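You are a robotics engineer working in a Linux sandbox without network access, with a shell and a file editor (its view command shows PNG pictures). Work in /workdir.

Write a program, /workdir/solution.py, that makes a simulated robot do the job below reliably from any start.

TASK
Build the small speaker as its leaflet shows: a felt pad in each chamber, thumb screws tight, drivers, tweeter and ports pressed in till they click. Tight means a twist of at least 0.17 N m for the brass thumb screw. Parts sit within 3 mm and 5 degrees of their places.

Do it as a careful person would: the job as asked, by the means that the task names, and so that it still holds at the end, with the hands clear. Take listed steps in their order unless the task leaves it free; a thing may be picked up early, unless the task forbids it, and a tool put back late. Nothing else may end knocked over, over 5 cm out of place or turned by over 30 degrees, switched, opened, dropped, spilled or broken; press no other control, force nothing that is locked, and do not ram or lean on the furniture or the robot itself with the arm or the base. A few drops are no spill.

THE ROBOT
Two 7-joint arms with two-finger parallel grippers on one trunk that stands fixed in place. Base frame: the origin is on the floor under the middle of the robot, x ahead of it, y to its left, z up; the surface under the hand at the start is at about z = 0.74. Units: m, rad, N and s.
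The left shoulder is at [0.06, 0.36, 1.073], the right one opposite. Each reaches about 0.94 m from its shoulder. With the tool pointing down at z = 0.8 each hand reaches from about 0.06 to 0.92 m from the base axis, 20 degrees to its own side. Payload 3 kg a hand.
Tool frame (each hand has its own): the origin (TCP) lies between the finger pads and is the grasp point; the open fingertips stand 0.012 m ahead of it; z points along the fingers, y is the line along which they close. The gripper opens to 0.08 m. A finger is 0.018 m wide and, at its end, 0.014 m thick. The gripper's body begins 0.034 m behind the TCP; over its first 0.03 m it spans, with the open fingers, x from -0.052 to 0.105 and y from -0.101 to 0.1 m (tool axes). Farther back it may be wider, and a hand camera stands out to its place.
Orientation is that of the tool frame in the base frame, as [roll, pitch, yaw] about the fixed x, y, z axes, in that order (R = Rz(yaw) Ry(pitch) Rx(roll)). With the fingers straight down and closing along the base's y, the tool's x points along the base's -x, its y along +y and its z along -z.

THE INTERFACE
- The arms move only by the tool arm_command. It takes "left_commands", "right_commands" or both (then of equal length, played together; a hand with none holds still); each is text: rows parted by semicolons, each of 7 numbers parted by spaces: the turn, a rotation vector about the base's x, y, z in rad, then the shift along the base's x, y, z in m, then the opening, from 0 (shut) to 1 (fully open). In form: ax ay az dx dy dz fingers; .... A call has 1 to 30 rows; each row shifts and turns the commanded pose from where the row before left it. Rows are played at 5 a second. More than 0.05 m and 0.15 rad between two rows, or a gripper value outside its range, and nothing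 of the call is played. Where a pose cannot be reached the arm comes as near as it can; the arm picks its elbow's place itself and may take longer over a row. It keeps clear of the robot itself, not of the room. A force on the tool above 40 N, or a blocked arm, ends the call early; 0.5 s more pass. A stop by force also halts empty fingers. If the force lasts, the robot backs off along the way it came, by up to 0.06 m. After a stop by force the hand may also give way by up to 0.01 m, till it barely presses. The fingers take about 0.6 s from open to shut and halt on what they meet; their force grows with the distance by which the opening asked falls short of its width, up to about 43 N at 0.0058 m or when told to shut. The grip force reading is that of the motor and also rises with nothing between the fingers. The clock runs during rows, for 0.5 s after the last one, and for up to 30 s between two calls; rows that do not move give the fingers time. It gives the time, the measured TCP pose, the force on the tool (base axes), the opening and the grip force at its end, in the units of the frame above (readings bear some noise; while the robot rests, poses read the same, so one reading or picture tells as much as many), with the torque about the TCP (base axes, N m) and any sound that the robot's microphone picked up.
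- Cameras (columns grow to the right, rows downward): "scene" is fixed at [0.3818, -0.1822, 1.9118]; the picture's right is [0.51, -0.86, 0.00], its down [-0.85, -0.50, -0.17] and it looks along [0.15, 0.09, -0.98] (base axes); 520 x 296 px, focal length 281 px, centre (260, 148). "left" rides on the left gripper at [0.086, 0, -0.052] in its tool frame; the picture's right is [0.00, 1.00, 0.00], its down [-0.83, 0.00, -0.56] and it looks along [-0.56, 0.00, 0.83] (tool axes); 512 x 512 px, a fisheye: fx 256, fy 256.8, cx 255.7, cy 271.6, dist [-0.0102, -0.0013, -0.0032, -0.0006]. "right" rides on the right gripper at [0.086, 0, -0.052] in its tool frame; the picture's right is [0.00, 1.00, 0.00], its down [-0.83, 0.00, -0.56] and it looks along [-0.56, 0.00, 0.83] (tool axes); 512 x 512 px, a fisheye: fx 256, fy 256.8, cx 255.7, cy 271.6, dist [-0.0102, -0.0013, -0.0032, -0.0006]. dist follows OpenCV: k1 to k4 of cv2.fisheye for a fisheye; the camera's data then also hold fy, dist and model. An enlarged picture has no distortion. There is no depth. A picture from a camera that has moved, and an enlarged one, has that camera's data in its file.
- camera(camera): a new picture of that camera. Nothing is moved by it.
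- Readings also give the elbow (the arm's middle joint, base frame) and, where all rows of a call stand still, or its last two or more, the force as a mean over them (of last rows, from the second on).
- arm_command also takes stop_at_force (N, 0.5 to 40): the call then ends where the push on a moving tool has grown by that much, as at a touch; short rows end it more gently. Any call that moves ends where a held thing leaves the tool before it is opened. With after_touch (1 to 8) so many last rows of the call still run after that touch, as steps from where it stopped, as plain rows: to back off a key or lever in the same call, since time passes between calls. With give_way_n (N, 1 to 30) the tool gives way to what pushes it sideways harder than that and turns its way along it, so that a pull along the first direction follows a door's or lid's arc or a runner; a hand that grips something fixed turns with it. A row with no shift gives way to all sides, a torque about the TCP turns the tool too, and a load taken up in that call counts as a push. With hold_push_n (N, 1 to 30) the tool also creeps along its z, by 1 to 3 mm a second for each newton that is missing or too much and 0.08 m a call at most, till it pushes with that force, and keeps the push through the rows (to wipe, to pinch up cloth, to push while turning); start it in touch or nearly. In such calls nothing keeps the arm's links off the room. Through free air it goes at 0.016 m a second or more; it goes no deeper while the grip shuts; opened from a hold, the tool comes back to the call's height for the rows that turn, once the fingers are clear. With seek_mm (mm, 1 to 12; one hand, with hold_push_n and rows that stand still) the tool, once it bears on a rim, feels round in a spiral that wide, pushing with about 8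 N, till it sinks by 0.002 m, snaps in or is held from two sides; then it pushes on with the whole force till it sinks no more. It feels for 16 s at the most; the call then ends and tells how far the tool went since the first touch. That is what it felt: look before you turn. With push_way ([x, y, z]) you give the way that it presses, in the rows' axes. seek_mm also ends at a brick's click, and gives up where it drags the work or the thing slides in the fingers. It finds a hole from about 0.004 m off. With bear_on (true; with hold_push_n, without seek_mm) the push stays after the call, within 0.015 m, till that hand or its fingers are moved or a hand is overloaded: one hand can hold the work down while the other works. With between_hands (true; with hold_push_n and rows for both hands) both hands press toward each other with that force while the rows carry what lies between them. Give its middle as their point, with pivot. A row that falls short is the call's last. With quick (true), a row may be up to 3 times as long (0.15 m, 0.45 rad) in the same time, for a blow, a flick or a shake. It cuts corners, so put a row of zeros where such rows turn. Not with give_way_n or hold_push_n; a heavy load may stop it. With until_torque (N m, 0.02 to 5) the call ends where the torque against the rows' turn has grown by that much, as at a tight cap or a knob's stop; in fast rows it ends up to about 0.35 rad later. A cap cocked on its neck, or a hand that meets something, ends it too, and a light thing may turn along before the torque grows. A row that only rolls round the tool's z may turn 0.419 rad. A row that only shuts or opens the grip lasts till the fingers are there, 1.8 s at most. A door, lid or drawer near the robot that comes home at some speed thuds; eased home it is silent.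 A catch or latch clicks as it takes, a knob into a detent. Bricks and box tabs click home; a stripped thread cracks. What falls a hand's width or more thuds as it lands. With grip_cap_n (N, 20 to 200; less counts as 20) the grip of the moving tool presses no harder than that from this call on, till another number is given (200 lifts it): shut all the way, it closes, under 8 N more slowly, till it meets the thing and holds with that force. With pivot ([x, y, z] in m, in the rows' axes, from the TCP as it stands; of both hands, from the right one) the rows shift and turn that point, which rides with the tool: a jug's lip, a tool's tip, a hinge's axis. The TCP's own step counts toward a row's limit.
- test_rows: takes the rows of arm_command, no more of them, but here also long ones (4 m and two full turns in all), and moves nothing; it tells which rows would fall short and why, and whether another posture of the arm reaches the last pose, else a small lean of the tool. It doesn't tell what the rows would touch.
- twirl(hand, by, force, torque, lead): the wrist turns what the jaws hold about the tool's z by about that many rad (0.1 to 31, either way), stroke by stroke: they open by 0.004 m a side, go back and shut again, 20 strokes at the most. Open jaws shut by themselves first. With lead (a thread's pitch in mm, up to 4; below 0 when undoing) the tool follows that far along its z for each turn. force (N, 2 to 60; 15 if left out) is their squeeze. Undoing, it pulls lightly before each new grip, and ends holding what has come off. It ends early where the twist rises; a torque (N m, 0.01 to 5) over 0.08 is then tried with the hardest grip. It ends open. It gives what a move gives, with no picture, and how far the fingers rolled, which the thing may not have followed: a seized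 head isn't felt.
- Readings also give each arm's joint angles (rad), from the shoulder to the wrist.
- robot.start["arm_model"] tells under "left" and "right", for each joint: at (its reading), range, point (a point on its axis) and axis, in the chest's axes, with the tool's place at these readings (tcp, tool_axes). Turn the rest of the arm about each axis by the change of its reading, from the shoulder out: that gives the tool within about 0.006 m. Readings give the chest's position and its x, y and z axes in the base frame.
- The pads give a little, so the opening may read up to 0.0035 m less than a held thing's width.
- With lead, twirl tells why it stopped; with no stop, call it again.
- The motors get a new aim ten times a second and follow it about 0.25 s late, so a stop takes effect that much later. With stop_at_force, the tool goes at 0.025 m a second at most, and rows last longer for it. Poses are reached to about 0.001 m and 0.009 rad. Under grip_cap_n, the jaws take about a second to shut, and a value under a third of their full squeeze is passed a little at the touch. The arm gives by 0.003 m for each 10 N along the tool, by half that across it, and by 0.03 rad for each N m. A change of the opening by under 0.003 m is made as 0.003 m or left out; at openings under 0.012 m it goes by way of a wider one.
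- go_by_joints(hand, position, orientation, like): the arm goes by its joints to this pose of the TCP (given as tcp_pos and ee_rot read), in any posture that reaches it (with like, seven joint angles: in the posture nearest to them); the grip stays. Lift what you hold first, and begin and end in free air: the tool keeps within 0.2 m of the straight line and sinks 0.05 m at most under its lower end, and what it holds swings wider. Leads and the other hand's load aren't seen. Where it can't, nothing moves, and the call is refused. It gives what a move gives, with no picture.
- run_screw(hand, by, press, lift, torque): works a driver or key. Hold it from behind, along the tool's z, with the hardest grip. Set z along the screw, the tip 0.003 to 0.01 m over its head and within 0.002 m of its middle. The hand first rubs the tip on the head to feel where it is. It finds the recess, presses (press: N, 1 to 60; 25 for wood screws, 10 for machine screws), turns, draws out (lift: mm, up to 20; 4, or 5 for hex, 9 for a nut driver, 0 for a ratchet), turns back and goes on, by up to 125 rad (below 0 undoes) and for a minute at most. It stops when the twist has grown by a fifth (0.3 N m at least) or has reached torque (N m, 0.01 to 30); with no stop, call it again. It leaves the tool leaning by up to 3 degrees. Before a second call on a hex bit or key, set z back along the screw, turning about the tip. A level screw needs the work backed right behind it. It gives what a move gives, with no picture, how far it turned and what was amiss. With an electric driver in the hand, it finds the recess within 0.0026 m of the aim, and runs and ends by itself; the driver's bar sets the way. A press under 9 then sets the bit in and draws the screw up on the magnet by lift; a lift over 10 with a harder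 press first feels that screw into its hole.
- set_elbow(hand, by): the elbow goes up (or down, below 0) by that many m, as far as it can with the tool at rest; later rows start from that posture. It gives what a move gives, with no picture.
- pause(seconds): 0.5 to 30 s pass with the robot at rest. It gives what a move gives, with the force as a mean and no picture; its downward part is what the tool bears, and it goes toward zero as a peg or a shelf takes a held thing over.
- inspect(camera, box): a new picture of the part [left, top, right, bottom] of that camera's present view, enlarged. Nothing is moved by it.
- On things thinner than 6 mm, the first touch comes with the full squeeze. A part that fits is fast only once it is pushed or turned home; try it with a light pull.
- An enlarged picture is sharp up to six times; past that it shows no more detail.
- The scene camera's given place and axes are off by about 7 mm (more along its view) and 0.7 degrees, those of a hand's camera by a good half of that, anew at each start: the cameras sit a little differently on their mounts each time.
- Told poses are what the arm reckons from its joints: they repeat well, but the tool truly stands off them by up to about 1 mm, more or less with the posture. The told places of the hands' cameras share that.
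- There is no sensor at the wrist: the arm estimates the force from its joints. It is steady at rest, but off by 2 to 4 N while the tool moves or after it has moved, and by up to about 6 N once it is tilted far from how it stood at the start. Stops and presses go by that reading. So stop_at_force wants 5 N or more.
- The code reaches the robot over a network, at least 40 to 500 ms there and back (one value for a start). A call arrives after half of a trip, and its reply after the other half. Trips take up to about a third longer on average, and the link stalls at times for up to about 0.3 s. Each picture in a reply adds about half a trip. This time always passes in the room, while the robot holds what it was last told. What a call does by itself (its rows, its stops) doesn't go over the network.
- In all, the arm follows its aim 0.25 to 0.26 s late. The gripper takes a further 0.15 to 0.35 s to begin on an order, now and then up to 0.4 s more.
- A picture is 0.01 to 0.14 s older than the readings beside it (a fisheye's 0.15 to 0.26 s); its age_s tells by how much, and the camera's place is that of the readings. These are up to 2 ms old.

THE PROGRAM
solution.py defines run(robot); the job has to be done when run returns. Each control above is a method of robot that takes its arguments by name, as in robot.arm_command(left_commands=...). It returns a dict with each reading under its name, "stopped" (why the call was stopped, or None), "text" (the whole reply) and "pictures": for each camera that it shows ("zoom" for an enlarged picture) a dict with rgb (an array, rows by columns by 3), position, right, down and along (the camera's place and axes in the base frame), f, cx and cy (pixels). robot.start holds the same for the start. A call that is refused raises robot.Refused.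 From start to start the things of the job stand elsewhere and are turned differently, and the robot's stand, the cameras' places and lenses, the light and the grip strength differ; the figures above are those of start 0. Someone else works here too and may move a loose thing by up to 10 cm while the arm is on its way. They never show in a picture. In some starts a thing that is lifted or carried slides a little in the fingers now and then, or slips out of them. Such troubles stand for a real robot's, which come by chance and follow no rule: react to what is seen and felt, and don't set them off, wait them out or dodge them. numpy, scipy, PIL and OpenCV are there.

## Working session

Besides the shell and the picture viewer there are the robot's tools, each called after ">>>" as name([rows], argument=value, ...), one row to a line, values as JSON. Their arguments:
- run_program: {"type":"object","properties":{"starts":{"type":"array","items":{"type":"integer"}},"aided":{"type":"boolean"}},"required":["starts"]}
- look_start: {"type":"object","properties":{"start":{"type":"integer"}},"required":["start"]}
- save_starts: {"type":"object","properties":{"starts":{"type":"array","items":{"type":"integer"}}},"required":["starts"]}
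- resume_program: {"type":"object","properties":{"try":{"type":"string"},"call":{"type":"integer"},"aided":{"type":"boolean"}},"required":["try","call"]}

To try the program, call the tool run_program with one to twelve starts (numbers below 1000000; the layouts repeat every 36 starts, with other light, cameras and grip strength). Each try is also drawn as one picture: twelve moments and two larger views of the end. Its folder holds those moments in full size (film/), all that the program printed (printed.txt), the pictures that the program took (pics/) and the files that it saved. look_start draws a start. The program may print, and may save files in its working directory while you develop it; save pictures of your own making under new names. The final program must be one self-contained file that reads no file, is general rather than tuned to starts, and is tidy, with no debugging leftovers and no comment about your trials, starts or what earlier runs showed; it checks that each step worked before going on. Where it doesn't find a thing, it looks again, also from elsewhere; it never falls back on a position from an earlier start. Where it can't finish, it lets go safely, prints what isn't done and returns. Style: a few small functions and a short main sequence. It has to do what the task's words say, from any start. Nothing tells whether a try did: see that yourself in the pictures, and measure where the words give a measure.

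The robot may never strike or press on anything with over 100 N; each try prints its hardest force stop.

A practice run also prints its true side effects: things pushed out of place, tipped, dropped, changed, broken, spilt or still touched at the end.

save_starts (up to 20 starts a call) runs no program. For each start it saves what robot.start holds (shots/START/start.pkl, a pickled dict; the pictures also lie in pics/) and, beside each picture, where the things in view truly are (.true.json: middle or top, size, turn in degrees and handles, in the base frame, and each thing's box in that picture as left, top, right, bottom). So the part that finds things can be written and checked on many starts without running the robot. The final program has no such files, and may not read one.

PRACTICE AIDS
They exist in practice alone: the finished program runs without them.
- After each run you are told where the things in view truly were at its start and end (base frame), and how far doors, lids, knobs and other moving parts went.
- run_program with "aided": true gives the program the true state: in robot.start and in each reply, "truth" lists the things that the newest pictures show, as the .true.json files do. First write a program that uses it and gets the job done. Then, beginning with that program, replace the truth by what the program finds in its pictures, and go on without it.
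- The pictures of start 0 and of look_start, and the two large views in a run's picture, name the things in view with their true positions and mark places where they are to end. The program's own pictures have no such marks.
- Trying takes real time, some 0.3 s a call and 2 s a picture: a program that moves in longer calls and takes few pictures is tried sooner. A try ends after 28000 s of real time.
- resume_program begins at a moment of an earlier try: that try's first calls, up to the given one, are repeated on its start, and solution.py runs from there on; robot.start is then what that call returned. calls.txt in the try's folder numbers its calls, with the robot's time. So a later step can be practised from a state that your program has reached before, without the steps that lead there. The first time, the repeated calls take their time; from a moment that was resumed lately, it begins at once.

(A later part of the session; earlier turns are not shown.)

```bash
cd /workdir && wc -l src/*.py && cat build.sh && cat src/a_geom.py src/e_arm.py
```

```text
  138 src/a_geom.py
  100 src/b_view.py
  202 src/c_fit.py
  185 src/d_kinds.py
  235 src/e_arm.py
  142 src/f_bench.py
  135 src/g_move.py
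  130 src/h_look.py
  176 src/i_carry.py
  187 src/j_steps.py
  117 src/z_dev.py
   15 src/zz_felt.py
    3 src/zz_late.py
    5 src/zz_late2.py
    6 src/zz_learn.py
 1776 total
#!/bin/sh
# build.sh [dev [extra]]
cd /workdir
if [ "$1" = dev ]; then cat src/[a-w]_*.py src/z_dev.py ${2:+src/zz_$2.py} > solution.py; else cat src/[a-w]_*.py > solution.py; fi
python3 -c "import ast;ast.parse(open('solution.py').read())" && wc -l solution.py
"""Builds the small speaker: braces, felt pads, baffle, thumb screws, drivers, tweeter and ports.

The hand cameras find everything. A part that lies the wrong way up is passed from hand to hand.
A part that slips or does not seat is looked for and fetched again.
Units are m, rad and N; a pose is a 4 x 4 matrix in the base frame.
"""
import time
from collections import namedtuple
from contextlib import suppress
from copy import copy
from functools import lru_cache
from itertools import accumulate, cycle, islice, product, takewhile

import cv2
import numpy as np
from scipy.optimize import least_squares
from scipy.spatial import cKDTree
from scipy.spatial.transform import Rotation

PI = np.pi
X, Y, UP = np.eye(3)
TABLE, FLOOR, RIM = 0.74, 0.749, 0.84  # heights of the table and of the cabinet's floor and rim


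class Mishap(Exception):
    """A step went wrong in a way that another attempt may mend."""


class Missing(Exception):
    """A step cannot be done."""


# ---------------------------------------------------------------- frames

def rot(v):
    return cv2.Rodrigues(np.asarray(v, float))[0]


def rotvec(R):
    return Rotation.from_matrix(R).as_rotvec()


def unit(v):
    return v / np.maximum(np.linalg.norm(v, axis=-1, keepdims=True), 1e-12)


def dist(a, b):
    return float(np.linalg.norm(np.asarray(a) - b))


def angle(a, b):
    return float(np.arccos(np.clip(np.dot(a, b), -1, 1)))


def swing(a, b):
    """The shortest turn from direction a to direction b."""
    return unit(np.cross(a, b)) * angle(a, b)


def wrap(a, period=2 * PI):
    return (a + period / 2) % period - period / 2


def heading(v):
    return np.arctan2(v[1], v[0])


def compass(n):
    return np.arange(n) * 2 * PI / n


def frame(p=(0, 0, 0), turn=(0, 0, 0)):
    """turn is a rotation vector or a matrix."""
    T = np.eye(4)
    T[:3, :3], T[:3, 3] = turn if np.ndim(turn) == 2 else rot(turn), p
    return T


def level(x, y, z, yaw=0.0):
    return frame((x, y, z), UP * yaw)


def tool(p, yaw, lean=0.0):
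    """Fingers down, hand camera towards yaw; a lean above 0 lifts the camera's side."""
    return frame(p, rot(UP * yaw) @ np.diag([1.0, -1.0, -1.0]) @ rot(Y * lean))


def along(p, axis):
    """A frame at p whose z is the given axis."""
    z = unit(np.asarray(axis, float))
    y = unit(np.cross(z, UP if abs(z[2]) < 0.9 else X))
    return frame(p, np.c_[np.cross(y, z), y, z])


def at(T, points):
    return np.asarray(points) @ T[:3, :3].T + T[:3, 3]


def inv(T):
    return frame(-T[:3, 3] @ T[:3, :3], T[:3, :3].T)


def shifted(T, d):
    return frame(T[:3, 3] + d, T[:3, :3])


def backed(T, d):
    return shifted(T, -d * T[:3, 2])


def nudged(T, x, about):
    """T shifted by x[:3] and turned by x[3:], both in the frame about."""
    return about @ frame(x[:3], x[3:6]) @ inv(about) @ T


def grid(T, half, step):
    """Points of the xy plane of T; columns follow x and rows follow y."""
    x, y = np.meshgrid(*(np.arange(-round(h / step), round(h / step) + 1) * step for h in np.broadcast_to(half, 2)))
    return at(T, np.dstack([x, y, 0 * x]))


def block(low, high, step=0.008):
    """Points on the faces of a box."""
    axes = [np.linspace(a, b, int((b - a) / step) + 2) for a, b in zip(low, high)]
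    points = np.stack(np.meshgrid(*axes), -1).reshape(-1, 3)
    return points[((points == low) | (points == high)).any(1)]


def tiles(T, low, high):
    """A box as a list of small boxes, each given by its corners."""
    cuts = [np.linspace(a, b, int((b - a) / 0.115) + 2) for a, b in zip(low[:2], high[:2])]
    return [at(T, list(product(x, y, (low[2], high[2])))) for x, y in product(*(zip(c, c[1:]) for c in cuts))]


def circle(z, radius, n=24):
    return np.c_[radius * np.cos(compass(n)), radius * np.sin(compass(n)), np.full(n, z)]


# ---------------------------------------------------------------- the arms

STILL = [np.zeros(6)] * 2


@lru_cache(None)
def hand(jaws):
    """Points on a hand with its jaws this far open, one cloud for each convex piece, fingers first."""
    finger = (((-0.009, 0, -0.006), (0.009, 0.014, 0.012)), ((-0.011, 0.005, -0.02), (0.011, 0.02, -0.006)),
              ((-0.012, 0.012, -0.034), (0.012, 0.026, -0.02)))
    return [(block(low, high, 0.005) + Y * jaws / 2) * [1, side, 1] for low, high in finger for side in (1, -1)] + [
        block((-0.022, -0.102, -0.05), (0.022, 0.102, -0.034)), block((-0.034, -0.102, -0.1), (0.034, 0.102, -0.05), 0.012),
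        block((-0.054, -0.018, -0.1), (-0.03, 0.018, -0.046)), block((0.02, -0.018, -0.1), (0.075, 0.018, -0.06)),
        block((0.073, -0.018, -0.09), (0.11, 0.018, -0.038)),
        np.vstack([circle(z, 0.085, 48) for z in np.linspace(-0.1, -0.3, 9)])]


@lru_cache(None)
def whole_hand(jaws):
    return np.vstack(hand(jaws))


class Chain:
    """The joints of one arm."""
    REST = np.array([0, 0.2, 0, 1.9, 0, 1.0, -0.8])
    PULL = np.array([0.05, 0.05, 0.4, 0.05, 0.15, 0.05, 0.01])

    def __init__(self, start, side):
        model = start['arm_model'][side]
        chest = frame(start['chest position'], np.array(start['chest axes']).T)
        self.zero = np.array(model['at'])
        self.points, self.axes = at(chest, model['point']), unit(np.array(model['axis']) @ chest[:3, :3].T)
        self.tcp = chest @ frame(model['tcp'], np.array(model['tool_axes']).T)
        self.low, self.high = (np.array(model['range']) + [0.12, -0.12]).T
        self.low[3], self.low[6], self.high[6] = 0.65, self.low[6] + 0.28, self.high[6] - 0.28

    def forward(self, q):
        T, points, axes = np.eye(4), [], []
        for point, axis, turn in zip(self.points, self.axes, q - self.zero):
            points.append(at(T, point))
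            axes.append(T[:3, :3] @ axis)
            R = rot(axis * turn)
            T = T @ frame(point - R @ point, R)
        return T @ self.tcp, np.array(points), np.array(axes)

    def stretch(self, goal):
        """The distance from the shoulder to the wrist."""
        x, y, z = at(inv(goal), self.points[0])
        return np.hypot(np.hypot(x, y) - 0.088, z + 0.207)

    def step(self, q, goal, tidy=False):
        """One step of the joints towards the goal, and by how much they missed it.

        It is the least step, as the arm takes it; a tidy one also draws the elbow up and inward."""
        T, points, axes = self.forward(q)
        miss = np.r_[goal[:3, 3] - T[:3, 3], 0.3 * rotvec(goal[:3, :3] @ T[:3, :3].T)]
        J = np.r_[np.cross(axes, T[:3, 3] - points).T, 0.3 * axes.T]
        back = J.T @ np.linalg.inv(J @ J.T + 1e-4 * np.eye(6))
        outward = points[3, 1] - np.clip(points[3, 1], -0.3, 0.3)
        wish = self.PULL * (self.REST - q) - 12 * outward * np.cross(axes, points[3] - points)[:, 1] * (np.arange(7) < 3)
        dq = back @ miss + tidy * (np.eye(7) - back @ J) @ wish
        return q + dq / max(1, np.abs(dq).max() / 0.4), np.linalg.norm(miss)

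    def track(self, q, goal):
        """The posture into which the arm drifts on a straight way to a near goal."""
        for _ in range(4):
            q, _ = self.step(q, goal)
        return q

    def posture(self, goal):
        """The usual posture for a tool pose, and whether that is within easy reach."""
        q = self.REST.copy()
        q[0] = heading(goal[:3, 3] - self.points[0]) * self.axes[0, 2]
        T, _, axes = self.forward(q)
        q[6] += rotvec(goal[:3, :3] @ T[:3, :3].T @ rot(swing(goal[:3, 2], T[:3, 2]))) @ axes[6]
        for k in range(30):
            q, miss = self.step(q, goal, tidy=k < 24)
            q[6] = self.REST[6] + wrap(q[6] - self.REST[6])
            q[:6] = np.clip(q, self.low, self.high)[:6]
        return q, miss < 5e-4 and self.low[6] < q[6] < self.high[6]

    def limbs(self, q):
        """Middles of balls of 0.06 m radius that make up the elbow and the forearm."""
        _, points, axes = self.forward(q)
        elbow, wrist = points[3], points[5]
        return np.array([elbow + 0.06 * axes[3], elbow - 0.06 * axes[3], wrist, wrist + 0.07 * axes[5],
                         (elbow + 2 * wrist) / 3 + 0.06 * axes[5]])

    def sound(self, q):
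        """Whether no joint is at its end, and the upper arm is not twisted over."""
        return abs(q[2]) < 1.2 and (self.low - 0.1 < q).all() and (q < self.high + 0.1).all()

    def turning(self, q, start, goal):
        """The tool's orientation at each share of the way, rolling the way that the wrist can."""
        way = [self.forward(step)[0][:3, :3] for step in np.linspace(q, self.posture(goal)[0], 12)]
        rolled = sum(rotvec(a.T @ b)[2] for a, b in zip(way, way[1:]))
        lean = swing(start[:3, 2], goal[:3, 2])
        roll = rolled + wrap(rotvec((rot(lean) @ start[:3, :3]).T @ goal[:3, :3])[2] - rolled)
        return lambda share: rot(share * lean) @ start[:3, :3] @ rot(UP * share * roll), abs(roll) + np.linalg.norm(lean)


class Arm:
    """One arm. load is the kind of part that it holds, and held that part's pose in the tool's frame."""

    def __init__(self, robot, side):
        self.robot, self.side, self.chain, self.camera = robot, side, Chain(robot.start, side), Camera()
        self.home = tool((0.32, 0.4 if side == 'left' else -0.4, 1.3), PI)
        self.jaws, self.width, self.loose = 0.08, 0, 0.08  # openings: as asked, on the load, and to let it go
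        self.load, self.held, self.let_go_at = None, None, None
        self.note(robot.start)
        self.lens = View(robot.start['pictures'][side], self.camera)
        self.perch = inv(self.T) @ self.lens.told

    def note(self, reply, aim=None):
        """Takes in a reply. aim is the pose that was asked for; it counts if the tool got there."""
        p, euler, self.q, self.opening = (np.array(reply[f'{self.side}_{name}'])
                                          for name in ('tcp_pos', 'ee_rot', 'joint angles', 'opening'))
        self.p = p = p + self.camera.offset
        self.T = frame(p, Rotation.from_euler('xyz', euler).as_matrix())
        self.stopped, self.text = reply['stopped'], reply['text']
        self.off = np.inf if aim is None or self.stopped else max(dist(aim[:3, 3], p), 0.07 * dist(aim[:3, :3], self.T[:3, :3]))
        self.aim = aim if self.off < 0.003 else self.T

    def call(self, control, aim=None, **arguments):
        try:
            self.note(getattr(self.robot, control)(**arguments), aim)
        except self.robot.Refused as why:
            raise Mishap(f'the {self.side} arm refused: {why}')
        if self.load and self.opening < self.jaws + 0.002:
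            raise Mishap(f'the {self.drop().name} slipped out')
        if self.load and self.opening < self.width - 0.008:
            self.width = float(self.opening)
            raise Mishap(f'the {self.load.name} has shifted in the fingers')

    def drop(self):
        """Notes that the load is no longer held, and where it was."""
        kind, self.load, self.let_go_at = self.load, None, self.T @ self.held
        return kind

    def play(self, steps, aim=None, **options):
        rows = ';'.join(' '.join(f'{v:.6f}' for v in (*step, self.jaws / 0.08)) for step in steps)
        self.call('arm_command', aim, **{self.side + '_commands': rows}, **options)

    def follow(self, poses, pace=0.035, **options):
        """Moves the tool straight from pose to pose."""
        rows = []
        for a, b in zip([self.aim] + poses, poses):
            step = np.r_[rotvec(b[:3, :3] @ a[:3, :3].T), b[:3, 3] - a[:3, 3]]
            n = int(max(np.linalg.norm(step[3:]) / pace, np.linalg.norm(step[:3]) / 0.14)) + 1
            rows += [(step / n, frame(a[:3, 3] + step[3:] * k / n, rot(step[:3] * k / n) @ a[:3, :3])) for k in range(1, n + 1)]
        for k in range(0, len(rows), 29):
            steps, aims = zip(*rows[k:k + 29])
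            self.play([*steps, np.zeros(6)], aims[-1], **options)
            if self.off > 0.02:
                break

    def move(self, *poses):
        """A move through free air, which has to arrive."""
        self.follow(list(poses))
        if 0.003 <= self.off < 0.02:
            self.follow([poses[-1]])
        if self.off > 0.006:
            raise Mishap(f'the {self.side} arm fell short')

    def feel(self, goal, force=8):
        """A slow move that ends at a touch."""
        self.follow([goal], pace=0.003, stop_at_force=force)

    def set_jaws(self, width):
        self.jaws = width
        self.play(STILL, self.aim)

    def grasp(self, kind, T, grip):
        """Shuts the jaws on the part at T, on felt only part of the way. A grip of width 0 takes any width."""
        self.set_jaws(0.6 * (grip.width or grip.jaws - 0.009) if kind is FELT else 0)
        least = max(self.jaws + 0.002, (grip.width - 0.005) * (kind is not FELT))
        if not least < self.opening < (grip.width or 0.07) + 0.003:
            self.set_jaws(grip.jaws)
            raise Mishap(f'the grip on the {kind.name} failed')
        self.load, self.held, self.width = kind, inv(self.T) @ T, float(self.opening)
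        self.loose = min((grip.width or grip.jaws) + 0.01, 0.08)

    def release(self, more=0.0):
        self.drop()
        self.set_jaws(min(self.loose + more, 0.08))
        if self.opening < self.jaws - 0.004:  # the fingers would stay wedged in what stopped them
            self.set_jaws(float(self.opening) - 0.004)

    def go_by_joints(self, posture):
        """Turns the joints straight to the posture, in steps so small that the way is known."""
        for q in np.linspace(self.q, posture, int(np.abs(posture - self.q).max() / 0.6) + 2)[1:]:
            T = self.chain.forward(q)[0]
            self.call('go_by_joints', hand=self.side, like=q.tolist(), position=T[:3, 3].tolist(),
                      orientation=Rotation.from_matrix(T[:3, :3]).as_euler('xyz').tolist())
            if self.stopped:
                raise Mishap(f'the {self.side} arm was stopped')

    def shape(self):
        """Points on the hand and its load, in the tool's frame."""
        jaws = self.width if self.load else max(self.jaws, float(self.opening))
        return np.vstack([whole_hand(round(jaws, 3))] + ([at(self.held, self.load.points)] if self.load else []))

    def picture(self, control, name, **arguments):
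        """A new view, with the hand blotted out."""
        time.sleep(0.3)
        view = View(getattr(self.robot, control)(camera=self.side, **arguments)['pictures'][name], self.camera)
        if name == self.side:
            view.clear[415:] = 0
        return view.without(*(at(self.T, piece) for piece in hand(round(float(self.opening), 3))[:6]))

    def look(self):
        """A new view, with the load blotted out too."""
        return self.picture('camera', self.side).without(*(self.load.bodies(self.T @ self.held) if self.load else []))

    def zoom(self, kind, T):
        """A view of the part at T, enlarged if it is a small one."""
        if isinstance(kind, Plate):
            return self.picture('camera', self.side)
        self.lens.told = shifted(self.T, -self.camera.offset) @ self.perch
        self.lens.settle()
        uv = self.lens.project(at(T, kind.middle) + (kind.size * 1.3 + 0.01) * np.r_[np.eye(3), -np.eye(3)])
        middle, half = uv.mean(0), max(np.ptp(uv, axis=0).max() / 2, 42)
        return self.picture('inspect', 'zoom', box=np.clip(np.r_[middle - half, middle + half], 0, 512).astype(int).tolist())

    def check_load(self, ground=0):
        """Sees how the part now sits in the fingers, and tells whether it was made out. The ground hides what is below it."""
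        kind, T = self.load, self.T @ self.held
        if kind is FELT:  # squashed out of shape, and with room to spare in its chamber
            return True
        T, merit = kind.in_hand(self.zoom(kind, T), T, self.T, ground)
        if merit > 0.55:
            self.held = inv(self.T) @ T
        return merit > 0.55
```

```bash
cd /workdir && cat src/f_bench.py src/g_move.py
```

```text
# ---------------------------------------------------------------- the bench

CELL = 0.002
MAP = grid(level(0.65, 0, TABLE), (0.55, 0.74), CELL)


def cells(points):
    return np.clip(((points[..., :2] - MAP[0, 0, :2]) / CELL).round(), 0, np.array(MAP.shape[1::-1]) - 1).astype(np.int32)


def under(relief, points):
    return relief[tuple(np.moveaxis(cells(points), -1, 0)[::-1])]


def lift(relief, points):
    """By how much the points would have to rise to clear the relief."""
    return (under(relief, points) - points[..., 2]).max(-1)


def widened(relief, margin):
    return cv2.dilate(relief, np.ones((2 * round(margin / CELL) + 1,) * 2))


def easel(T):
    """The boxes that enclose a leaflet which leans back from its foot at T."""
    depths = np.r_[0:0.02:0.004, 0.02:0.06:0.01, 0.06:0.13:0.02, 0.2]
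    return [box for a, b in zip(depths, depths[1:]) for box in tiles(T, (-0.212, -b, 0), (0.212, -a, min(2.05 * b, 0.28)))]


class Bench:
    """What is known about the table and the things on it."""

    def __init__(self, arms):
        self.arms, self.views = arms, []
        self.cabinet, self.closed = None, False  # closed tells that the baffle is on
        self.low, self.high = np.array([0.25, -0.55]), np.array([1.0, 0.5])  # the part of the table in use
        self.clutter, self.foreign = np.zeros((2,) + MAP.shape[:2], bool)  # foreign marks the things of the next kit
        self.blocks = []  # (top frame, half size) of low blocks that things may lie on
        self.tall = []  # boxes round the leaflets
        self.leads = {}  # for each kind, poses where loose parts were seen
        self.fitted = []  # (kind, seat)
        self.in_vain = []  # (name, place) where a hand did not get the part that seemed to lie there

    def other(self, arm):
        return self.arms[arm is self.arms[0]]

    def bodies(self):
        """All known things as convex clouds; small loose parts count as clutter."""
        bodies = list(self.tall)
        for T, (x, y) in self.blocks:
            bodies += tiles(T, (-x, -y, TABLE - T[2, 3]), (x, y, 0))
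        for kind in (BRACE, BAFFLE):
            for T in self.leads.get(kind, []):
                bodies += kind.bodies(T)
        return bodies + self.speaker()

    def speaker(self):
        if self.cabinet is None:
            return []
        bodies = tiles(self.cabinet, CABINET.low, (0.16, 0.07, 0 if self.closed else FLOOR - RIM))
        for side in (1, -1):
            bodies += tiles(self.cabinet, (-0.16, 0.0613 * side - 0.0087, -0.1), (0.16, 0.0613 * side + 0.0087, 0))
            bodies += tiles(self.cabinet, (0.1513 * side - 0.0087, -0.07, -0.1), (0.1513 * side + 0.0087, 0.07, 0))
        return bodies + self.parts()

    def parts(self):
        """The fitted parts that are in sight."""
        return [at(self.cabinet @ seat, kind.points).clip([-9, -9, RIM if self.closed else FLOOR], 9)
                for kind, seat in self.fitted if (seat[2, 3] > 0) == self.closed and kind is not BAFFLE]

    def relief(self, margin):
        """The height of all that stands on the table, widened by the margin."""
        relief = np.full(self.clutter.shape, TABLE, np.float32)
        for body in sorted(self.bodies(), key=lambda body: body[:, 2].max()):
            cv2.fillConvexPoly(relief, cv2.convexHull(cells(body)), body[:, 2].max())
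        relief[self.clutter & (relief < TABLE + 0.001)] = TABLE + 0.04
        relief[MAP[..., 1] < self.low[1]] = 2
        return widened(relief, margin)

    def masked(self, views, ground=TABLE, height=0.0):
        """The views without the leaflets, the fitted parts and all else that stands higher than this over the ground."""
        bodies = [body.clip([-9, -9, ground], 9) for body in self.bodies() if body[:, 2].max() > ground + height + 0.004]
        return [view.without(*bodies, *self.tall, *self.parts()) for view in views]

    def see_clutter(self, views):
        """Marks what does not look like bare table in any view that shows it."""
        seen, bare = np.zeros((2,) + self.clutter.shape, bool)
        for view in self.masked(views):
            signs, clear = view.signs(MAP + UP * 0.008, blur=30)
            shown = (clear > 0) & (unit(view.eye - MAP)[..., 2] > 0.6)
            seen, bare = seen | shown, bare | shown & (np.max(list(signs.values()), 0) < 0)
        odd = cv2.morphologyEx((seen & ~bare).astype(np.uint8), cv2.MORPH_OPEN, np.ones((3, 3)))
        self.clutter = np.where(seen, odd > 0, self.clutter)

    def see_edges(self):
        """Finds the table's near edge, and its right edge, where a wall stands."""
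        x, y = MAP[0, :, 0], MAP[:, 0, 1]
        off_x = self.clutter[(y > -0.45) & (y < 0.4)].mean(0) > 0.6
        off_y = self.clutter[:, (x > 0.4) & (x < 0.85)].mean(1) > 0.6
        self.low = np.array([x[off_x & (x < 0.4)].max(initial=0.2), y[off_y & (y < -0.45)].max(initial=-0.66)])

    def grounds(self, spot, reach):
        """The level places within reach of the spot that a part may lie on, as (frame, half size)."""
        low, high = np.maximum(spot[:2] - reach, self.low + 0.01), np.minimum(spot[:2] + reach, self.high)
        tops = self.blocks + [(T, BAFFLE.high[:2]) for T in self.leads.get(BAFFLE, [])]
        if self.cabinet is not None:
            tops += [(shifted(self.cabinet, UP * z), CABINET.high[:2]) for z in ((0,) if self.closed else (0, -0.015))]
        table = [(level(*(low + high) / 2, TABLE), (high - low) / 2)] if (high - low > 0.02).all() else []
        return table + [(T, half) for T, half in tops if (np.abs(at(inv(T), spot)[:2]) < np.add(half, reach)).all()]

    def search(self, kind, views, spot, reach):
        """The loose parts of this kind near the spot, as (merit, pose), best first."""
        found = []
        for plane, half in self.grounds(spot, reach):
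            ground = plane[2, 3]
            shown = self.masked(views, ground, 0.4 * kind.length)
            for merit, T in find(kind, shown, plane, half)[:6]:
                near = best_views(shown, at(T, kind.middle))
                askew, better = kind.fit(near, T, FREE, ground=ground)
                merit, T = (better - 0.12, askew) if better > merit + 0.12 else (merit, T)
                T, sharp = trace(near, kind.outline, T) if isinstance(kind, Round) else (T, 0)
                found.append((merit + sharp / 2 - self.doubt(kind, T, spot), T))
        return distinct(kind, found)

    def failures(self, kind, T):
        return sum(name == kind.name and dist(at(T, kind.middle), place) < 0.015 for name, place in self.in_vain)

    def doubt(self, kind, T, expected):
        """How much speaks against a loose part lying at T. The empty holes in the baffle look much like parts."""
        point, sunk = at(T, kind.middle), max(TABLE - 0.004 - at(T, kind.points)[:, 2].min(), 0)
        outside = (point[:2] < self.low + 0.008).any() or (point[:2] > self.high).any() or under(self.foreign, point)
        on_top = (point[2] > RIM - 0.02) * (0.1 if kind in (SCREW, BRACE, BAFFLE) else 0.2)
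        return 0.15 * self.failures(kind, T) + on_top - 0.06 * (dist(point, expected) < 0.012) + 30 * sunk + outside

    def free_spots(self):
        """Places on the table with room for a hand all round, that both arms reach."""
        room = cv2.distanceTransform((self.relief(0) < TABLE + 0.001).astype(np.uint8), cv2.DIST_L2, 3) * CELL
        spots = grid(level(0.54, 0, TABLE), (0.12, 0.32), 0.02).reshape(-1, 3)
        merit = np.minimum(under(room, spots), 0.12) - lift(self.relief(0.1), spots[:, None]) - 0.1 * np.abs(spots[:, 1])
        return spots[np.argsort(-merit)]


# ---------------------------------------------------------------- choosing poses and getting there

def options(bench, arm, poses, shapes, costs, slack=0.0, margin=0.003):
    """Yields (cost, index, pose) for the poses that the arm can take, cheapest first.

    shapes gives the points that must stay clear for each pose; to that end it may be raised by up to slack."""
    tight, roomy, ranked = bench.relief(margin), bench.relief(margin + 0.01), []
    for i, (T, shape, cost) in enumerate(zip(poses, shapes, costs)):
        lean, stretch = angle(T[:3, 2], -UP), arm.chain.stretch(T)
        if lean < 1.1 and stretch < 0.718 and dist(at(T, -UP * 0.1), bench.other(arm).home[:3, 3]) > 0.42:
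            points = at(T, shape)
            rise = max(lift(tight, points) + 0.0015, 0)
            cost += 2 * lean + 20 * max(stretch - 0.635, 0) + 0.5 * abs(T[1, 3] - arm.home[1, 3]) + 30 * rise
            cost += 0.6 * (lift(roomy, points) > rise + 0.002) + 0.15 * T[0, 0]
            ranked += [(cost, i, shifted(T, UP * rise))] if rise <= slack else []
    return (option for option in sorted(ranked, key=lambda option: option[:2]) if reaches(arm, option[2], tight))


def elbow_room(arm, q, relief):
    """How far, up to 0.085 m, the middles of the elbow and the forearm keep from everything in this posture."""
    rooms = np.linspace(0, 0.085, 18)
    points = arm.chain.limbs(q)[:, None] + rooms[:, None, None, None] * np.r_[np.eye(3), -np.eye(3)]
    return rooms[lift(relief, points).max(1) < 0].max(initial=0)


def reaches(arm, T, relief):
    q, easy = arm.chain.posture(T)
    return easy and elbow_room(arm, q, relief) > 0.08


def cheapest(choices, what):
    """choices pairs each arm with its options. Returns the arm, the index and the pose of the best."""
    firsts = [(cost, arm, i, T) for arm, ranked in choices for cost, i, T in islice(ranked, 1)]
    if not firsts:
        raise Mishap(f'no hand gets to {what}')
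    return min(firsts, key=lambda first: first[0])[1:]


def route(bench, arm, goal):
    """Corners of the way to the goal. It avoids tall things; with a load, also the speaker and the table's edge."""
    ends, tall = (arm.aim[:2, 3], goal[:2, 3]), bench.relief(0.12)
    if bench.cabinet is None or dist(*ends) < 0.05:
        return np.array(ends)
    ring = at(bench.cabinet, [(x, y, 0) for x in (-0.21, -0.1, 0, 0.1, 0.21) for y in (-0.12, 0, 0.12) if y or abs(x) > 0.2])
    small = arm.load is not None and arm.load is not BAFFLE

    def cost(corners):
        way = np.vstack([np.linspace(a, b, int(dist(a, b) / 0.01) + 2) for a, b in zip(corners, corners[1:])])
        inside = (np.abs(at(inv(bench.cabinet), np.insert(way, 2, 0, axis=1))[:, :2]) < (0.19, 0.1)).all(1)
        far = np.abs(np.linalg.norm(way - arm.chain.points[0, :2], axis=1) - 0.53) > 0.23
        return (1 + 20 * (far | (under(tall, way) > 0.92)) + 5 * small * (inside | (way[:, 0] < bench.low[0] + 0.09))).sum()

    return min((np.array([ends[0], *via, ends[1]]) for n in range(3) for via in product(ring[:, :2], repeat=n)), key=cost)


def turn_about(bench, arm, q, start, goal):
    """A way by the joints from the posture q at start to the usual one at or over the goal, all of it clear.

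    Returns the pose to go to first and that posture, or None."""
    bare, roomy, shape = bench.relief(0), bench.relief(0.015), arm.shape()
    least = min(0.068, elbow_room(arm, q, bare))
    for off_wall in (0, 0.06):
        first = q
        for up in np.arange(0, 0.28, 0.03):
            raised, above = (shifted(T, (0, off_wall, up)) for T in (start, goal))
            first, (usual, easy) = arm.chain.track(first, raised), arm.chain.posture(above)
            if elbow_room(arm, first, bare) < least:
                break
            if easy and all(elbow_room(arm, step, bare) >= least and lift(roomy, at(arm.chain.forward(step)[0], shape)) < -0.01
                            for step in np.linspace(first, usual, 16)[1:]):
                return raised, usual
    return None


def glide(bench, arm, poses, then):
    """Follows the poses. If there, or in the poses that are then to come, the arm would drift into a bad posture,
    it is put into its usual one where that helps most."""
    relief = bench.relief(0)

    def drift(q, ahead):
        least, postures = min(0.073, elbow_room(arm, q, relief)), accumulate([*ahead, *then], arm.chain.track, initial=q)
        return list(takewhile(lambda q: arm.chain.sound(q) and elbow_room(arm, q, relief) >= least, islice(postures, 1, None)))

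    def changes(postures):
        """Ways to go by the joints from before pose n to pose m, which is the same one or the last."""
        ways, usual = [], lru_cache(None)(lambda m: arm.chain.posture(poses[m]))
        ends = lru_cache(None)(lambda m: m + len(drift(usual(m)[0], poses[m:])) if usual(m)[1] else 0)
        for n, q in enumerate((postures or [arm.q])[:len(poses) - 1], 1):
            crowded = dist(poses[n][:3, 3], bench.other(arm).p) < 0.25
            ways += [(-ends(m), m > n, crowded, dist(usual(m)[0], q), n, m, q) for m in {n, len(poses) - 1} if ends(m) > len(postures) + 1]
        return ((n, m, *way) for *_, n, m, q in sorted(ways) if (way := turn_about(bench, arm, q, poses[n - 1], poses[m])))

    while len(postures := drift(arm.q, poses)) < len(poses) + len(then) and (change := next(changes(postures), None)):
        n, m, raised, usual = change
        arm.move(*poses[:n], raised)
        arm.go_by_joints(usual)
        poses = poses[m:]
    rooms = [elbow_room(arm, q, relief) for q in accumulate(poses, arm.chain.track, initial=arm.q)]
    if min(rooms) < min(0.053, rooms[0]):
        raise Mishap(f'the {arm.side} elbow has no room')
    arm.move(*poses)


def travel(bench, arm, goal, then=(), alone=True):
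    """Takes the hand to the goal over all that is in the way; a load is carried low."""
    if alone:
        park(bench, bench.other(arm))
    corners = route(bench, arm, goal)
    lengths = np.r_[0, np.cumsum(np.linalg.norm(np.diff(corners, axis=0), axis=1) + 1e-6)]
    orientation, turn = arm.chain.turning(arm.q, arm.aim, goal)
    shares = np.linspace(0, 1, int(max(lengths[-1] / 0.028, turn / 0.13)) + 2)
    poses = [frame([*(np.interp(s * lengths[-1], lengths, c) for c in corners.T), 0], orientation(s)) for s in shares]
    relief, shape = np.clip(bench.relief(0.025), TABLE + (0.045 if arm.load else 0.11), 1.02), arm.shape()
    heights = np.array([lift(relief, at(T, shape)) + 0.015 for T in poses])
    heights = np.max([heights, np.r_[heights[1:], 0], np.r_[0, heights[:-1]]], 0)
    heights = np.maximum(heights, arm.aim[2, 3] + (goal[2, 3] - arm.aim[2, 3]) * (shares ** 4 if arm.load else shares))
    heights = np.minimum(np.maximum.accumulate(heights), np.maximum.accumulate(heights[::-1])[::-1])
    off_wall = [max(bench.low[1] + 0.015 - at(T, shape)[:, 1].min(), 0) for T in poses]
    poses = [shifted(T, (0, y, z)) for T, y, z in zip(poses, off_wall, heights)]
    leg = lambda T, to: [frame(p, T[:3, :3]) for p in np.linspace(T[:3, 3], to[:3, 3], int(dist(T, to) / 0.034) + 2)]
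    glide(bench, arm, leg(arm.aim, poses[0])[1:-1] + poses + leg(goal, poses[-1])[-2::-1], then)


def park(bench, arm):
    """Takes the hand out of the other's way; by the joints, if the straight way fails."""
    if dist(arm.p, arm.home[:3, 3]) > 0.02:
        try:
            travel(bench, arm, arm.home, alone=False)
        except Mishap:
            if not (way := turn_about(bench, arm, arm.q, arm.aim, arm.home)):
                raise
            arm.follow([way[0]])
            arm.go_by_joints(way[1])
```

```bash
cd /workdir && cat src/i_carry.py
```

```text
# ---------------------------------------------------------------- fetching a part

def picks(bench, arm, T, grips, margin):
    """Yields (cost, grip) for the grips that the arm can take on the part at T, if need be a little higher."""
    grips = grips + [g._replace(jaws=g.width + 0.009, cost=g.cost + 1) for g in grips if g.width]
    poses, shapes, costs = [T @ g.G for g in grips], [whole_hand(g.jaws) for g in grips], [g.cost for g in grips]
    for cost, i, pose in options(bench, arm, poses, shapes, costs, 0.005, margin):
        yield cost, grips[i]._replace(G=inv(T) @ pose)


def rough_grips(kind, T):
    """Grips on a small part from all sides, good only for moving it. Skew ones and those that barely reach it cost more."""
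    leans = [0 * X] + [rot(UP * way)[0] * np.radians(lean) for way in compass(12) for lean in (12, 20, 27, 34, 42, 52)]
    grips = []
    for lean, yaw, (hold, width), short in product(leans, compass(24), kind.holds, (0, 0.5, 1)):
        R = rot(lean) @ tool(0, yaw)[:3, :3]
        G = inv(T) @ backed(frame(at(T, UP * hold) - unit(R[:, 2] * [1, 1, 0]) * short * (0.003 + 0.25 * width), R), 0.002)
        x, y, z = at(inv(G), kind.points).T
        passed, pinched = y[(np.abs(x) < 0.018) & (z < 0.015)], y[(np.abs(x) < 0.008) & (z < 0.008)]
        if z.min() > -0.031 and len(pinched) and (jaws := round(np.ptp(passed) + 0.009, 3)) <= 0.08:
            cost = 4 * abs(G[2, 1]) + 1.5 * short + 300 * (np.ptp(passed) - np.ptp(pinched))
            grips.append(Grip(G @ frame(Y * (passed.min() + passed.max()) / 2), 0, jaws, False, cost))
    return grips


def depth(kind, seat):
    """How far below the rim the seated part ends."""
    return kind.length - seat[2, 3]


def placings(bench, arm, kind, held, jaws, seats):
    """Yields (cost, seat, turned seat) for the ways in which the arm can put a part that it holds so."""
    ways = [(seat, seat @ level(0, 0, 0, turn)) for seat in seats for turn in kind.turns]
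    poses = [bench.cabinet @ turned_seat @ inv(held) for _, turned_seat in ways]
    costs = [3 * dist(at(T, X * 0.086)[:2], bench.cabinet[:2, 3]) for T in poses]
    slack = max(0.006, depth(kind, seats[0]) - 0.012)
    for cost, i, _ in options(bench, arm, poses, [whole_hand(round(jaws, 3))] * len(poses), costs, slack):
        yield cost, *ways[i]


def apart(first, second):
    """Whether two hands can have these grips at once."""
    a, b = ([at(grip.G, piece) for width in (grip.width, grip.jaws) for piece in hand(width)[:6]]
            + [at(grip.G, np.vstack(hand(0)[6:]))] for grip in (first, second))
    gap = lambda p, q: cKDTree(np.vstack(p)).query(np.vstack(q), distance_upper_bound=0.02)[0].min()
    return gap(a[-1:], b) > 0.009 and gap(a, b[-1:]) > 0.009 and gap(a, b) > 0.003


def meeting(bench, giver, first, second):
    """A pose of the part, over a free place, at which the other hand can take it over; or None."""
    taker, relief = bench.other(giver), bench.relief(0.02)
    across = unit(first.G[:3, 2] - second.G[:3, 2])
    down = unit(np.cross(np.cross(across, first.G[:3, 2] + second.G[:3, 2] - 0.05 * first.G[:3, 0]), across))
    side = Y * np.sign(taker.home[1, 3])
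    R = np.c_[side, -UP, np.cross(side, -UP)] @ np.array([across, down, np.cross(across, down)])
    shape = np.vstack([at(backed(grip.G, back), whole_hand(grip.jaws)) for grip in (first, second) for back in (0, 0.09)])
    poses = []
    for (k, spot), yaw, pitch in product(enumerate(bench.free_spots()[::7]), (0, 0.5, -0.5), (0, -0.4)):
        P = frame(spot, rot(UP * yaw) @ rot(Y * pitch) @ R)
        rise = lift(np.maximum(relief, TABLE + 0.04), at(P, shape)) + 0.025
        poses.append((20 * rise + abs(yaw) + abs(pitch) + 4 * abs(spot[1]) + 0.025 * k, shifted(P, UP * rise)))
    for _, P in sorted(poses, key=lambda pose: pose[0]):
        if P[2, 3] < 1.1 and all(reaches(arm, backed(P @ grip.G, back), relief)
                                 for arm, grip in ((giver, first), (taker, second)) for back in (0, 0.1)):
            return P
    return None


def plan(bench, kind, T, seats):
    """Which arm takes the part with which grip, and the second grip and the meeting if it is handed over."""
    def best(grips, n, margin=0.003):
        found = [(cost, arm, grip) for arm in bench.arms for cost, grip in islice(picks(bench, arm, T, grips, margin), n)]
        return sorted(found, key=lambda pick: pick[0])

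    def seating(arm, grip):
        return next(placings(bench, arm, kind, inv(grip.G), grip.width + 0.01, seats), [np.inf])[0]

    finals = [grip for grip in kind.grips if grip.final]
    cost, arm, grip = min([(cost + seating(arm, grip), arm, grip) for cost, arm, grip in best(finals, 5)]
                          + [(np.inf, None, None)], key=lambda way: way[0])
    if cost < np.inf:
        return arm, grip, None
    others = best([grip for grip in kind.grips if not grip.final], 6)
    for _, arm, grip in others if kind is not FELT else []:
        seconds = (g for g in sorted(finals, key=lambda g: g.G[2, 2]) if angle(g.G[:3, 2], grip.G[:3, 2]) > 1.2 and apart(grip, g))
        for second in islice(seconds, 3):
            if seating(bench.other(arm), second) < np.inf and (P := meeting(bench, arm, grip, second)) is not None:
                return arm, grip, (second, P)
    for _, arm, grip in best(kind.grips, 1) or best(rough_grips(kind, T), 1, 0.001):
        return arm, grip._replace(final=False), None
    bench.leads[kind].append(T)
    raise Mishap(f'no hand gets to the {kind.name}')


def pick(bench, arm, kind, T, grip):
    """Takes the part at T, after a last look that it is still there."""
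    arm.jaws = grip.jaws
    travel(bench, arm, backed(T @ grip.G, 0.05), [T @ grip.G])
    bottom = at(T, kind.points)[:, 2].min()
    seen, merit = kind.fit(bench.masked([arm.zoom(kind, T)], bottom, 0.8 * kind.length), T, FLAT)
    if merit < 0.35 or dist(at(seen, kind.middle), at(T, kind.middle)) > 0.015:
        raise Mishap(f'the {kind.name} is no longer there')
    T = seen if isinstance(kind, Plate) else T  # one view does not place a round part better than three did
    goal = T @ grip.G
    arm.move(backed(goal, 0.025))
    arm.feel(goal)
    if dist(arm.p, goal[:3, 3]) > 0.004:
        raise Mishap(f'the hand met something on its way to the {kind.name}')
    arm.grasp(kind, T, grip)
    arm.feel(shifted(arm.aim, 0.03 * (T[:3, 2] if T[2, 2] > 0.75 else UP)), force=5.5 if T[2, 3] > RIM else 15)
    if arm.stopped:
        arm.feel(goal)
        arm.release()
        raise Mishap(f'the {kind.name} is stuck')


def hand_over(bench, giver, second, P):
    """Passes the load to the other hand, which it returns."""
    taker, kind = bench.other(giver), giver.load
    travel(bench, giver, P @ inv(giver.held), [backed(P @ inv(giver.held), back) for back in (0.05, 0.1)])
    giver.check_load()
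    P = giver.T @ giver.held
    taker.jaws, goal = second.jaws, P @ second.G
    travel(bench, taker, backed(goal, 0.06), [goal], alone=False)
    taker.move(backed(goal, 0.02))
    taker.feel(goal)
    giver.play(STILL[:1], giver.aim)
    taker.grasp(kind, P, second)
    giver.release(0.01)
    giver.let_go_at = None
    giver.move(shifted(backed(giver.aim, 0.05), 0.03 * goal[:3, 2]))
    giver.move(backed(giver.aim, 0.04))
    park(bench, giver)
    return taker


def lay_down(bench, arm):
    """Puts the load down on a free place, tilted as nearly as can be the way it is best picked up."""
    shape, kind, poses, costs = arm.shape(), arm.load, [], []
    for (k, spot), yaw, lean in product(enumerate(bench.free_spots()[:60:6]), compass(8), np.radians(range(-20, 51, 10))):
        T = tool(spot, yaw, lean)
        poses.append(shifted(T, UP * (TABLE - at(T @ arm.held, kind.points)[:, 2].min())))
        costs.append(0.15 * k + 5 * abs(angle((T @ arm.held)[:3, 2], UP) - kind.tilts[0]))
    costs += np.random.default_rng(int(1e5 * arm.p[2])).random(len(poses))
    _, _, T = cheapest([(arm, options(bench, arm, poses, [shape] * len(poses), costs, 0.03, 0.015))], 'a free place')
    travel(bench, arm, shifted(T, UP * 0.02))
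    arm.feel(shifted(T, -UP * 0.003), force=6)
    arm.release(0.01)


def in_a_seat(bench, T, seats):
    gaps = [np.abs(T[:3, 3] - at(bench.cabinet, seat[:3, 3])) for seat in seats]
    return T[2, 2] > 0.98 and any((gap < (0.03, 0.03, 0.007)).all() for gap in gaps)


def fetch(bench, kind, seats):
    """Returns an arm that holds a part of this kind ready for one of the seats. An awkward one is first laid down elsewhere."""
    for _ in range(4):
        T = locate(bench, kind)
        arm, grip, passing = plan(bench, kind, T, seats)
        arm.let_go_at = T
        bench.in_vain.append((kind.name, at(T, kind.middle)))
        if in_a_seat(bench, T, seats) and bench.failures(kind, T) < 3:
            raise Mishap(f'the {kind.name} may need only finishing')
        pick(bench, arm, kind, T, grip)
        bench.in_vain.pop()
        if passing:
            return hand_over(bench, arm, *passing)
        if grip.final:
            return arm
        lay_down(bench, arm)
        bench.leads[kind].insert(0, arm.let_go_at)
        arm.let_go_at = None
    raise Mishap(f'no good grip on the {kind.name} was found')
```

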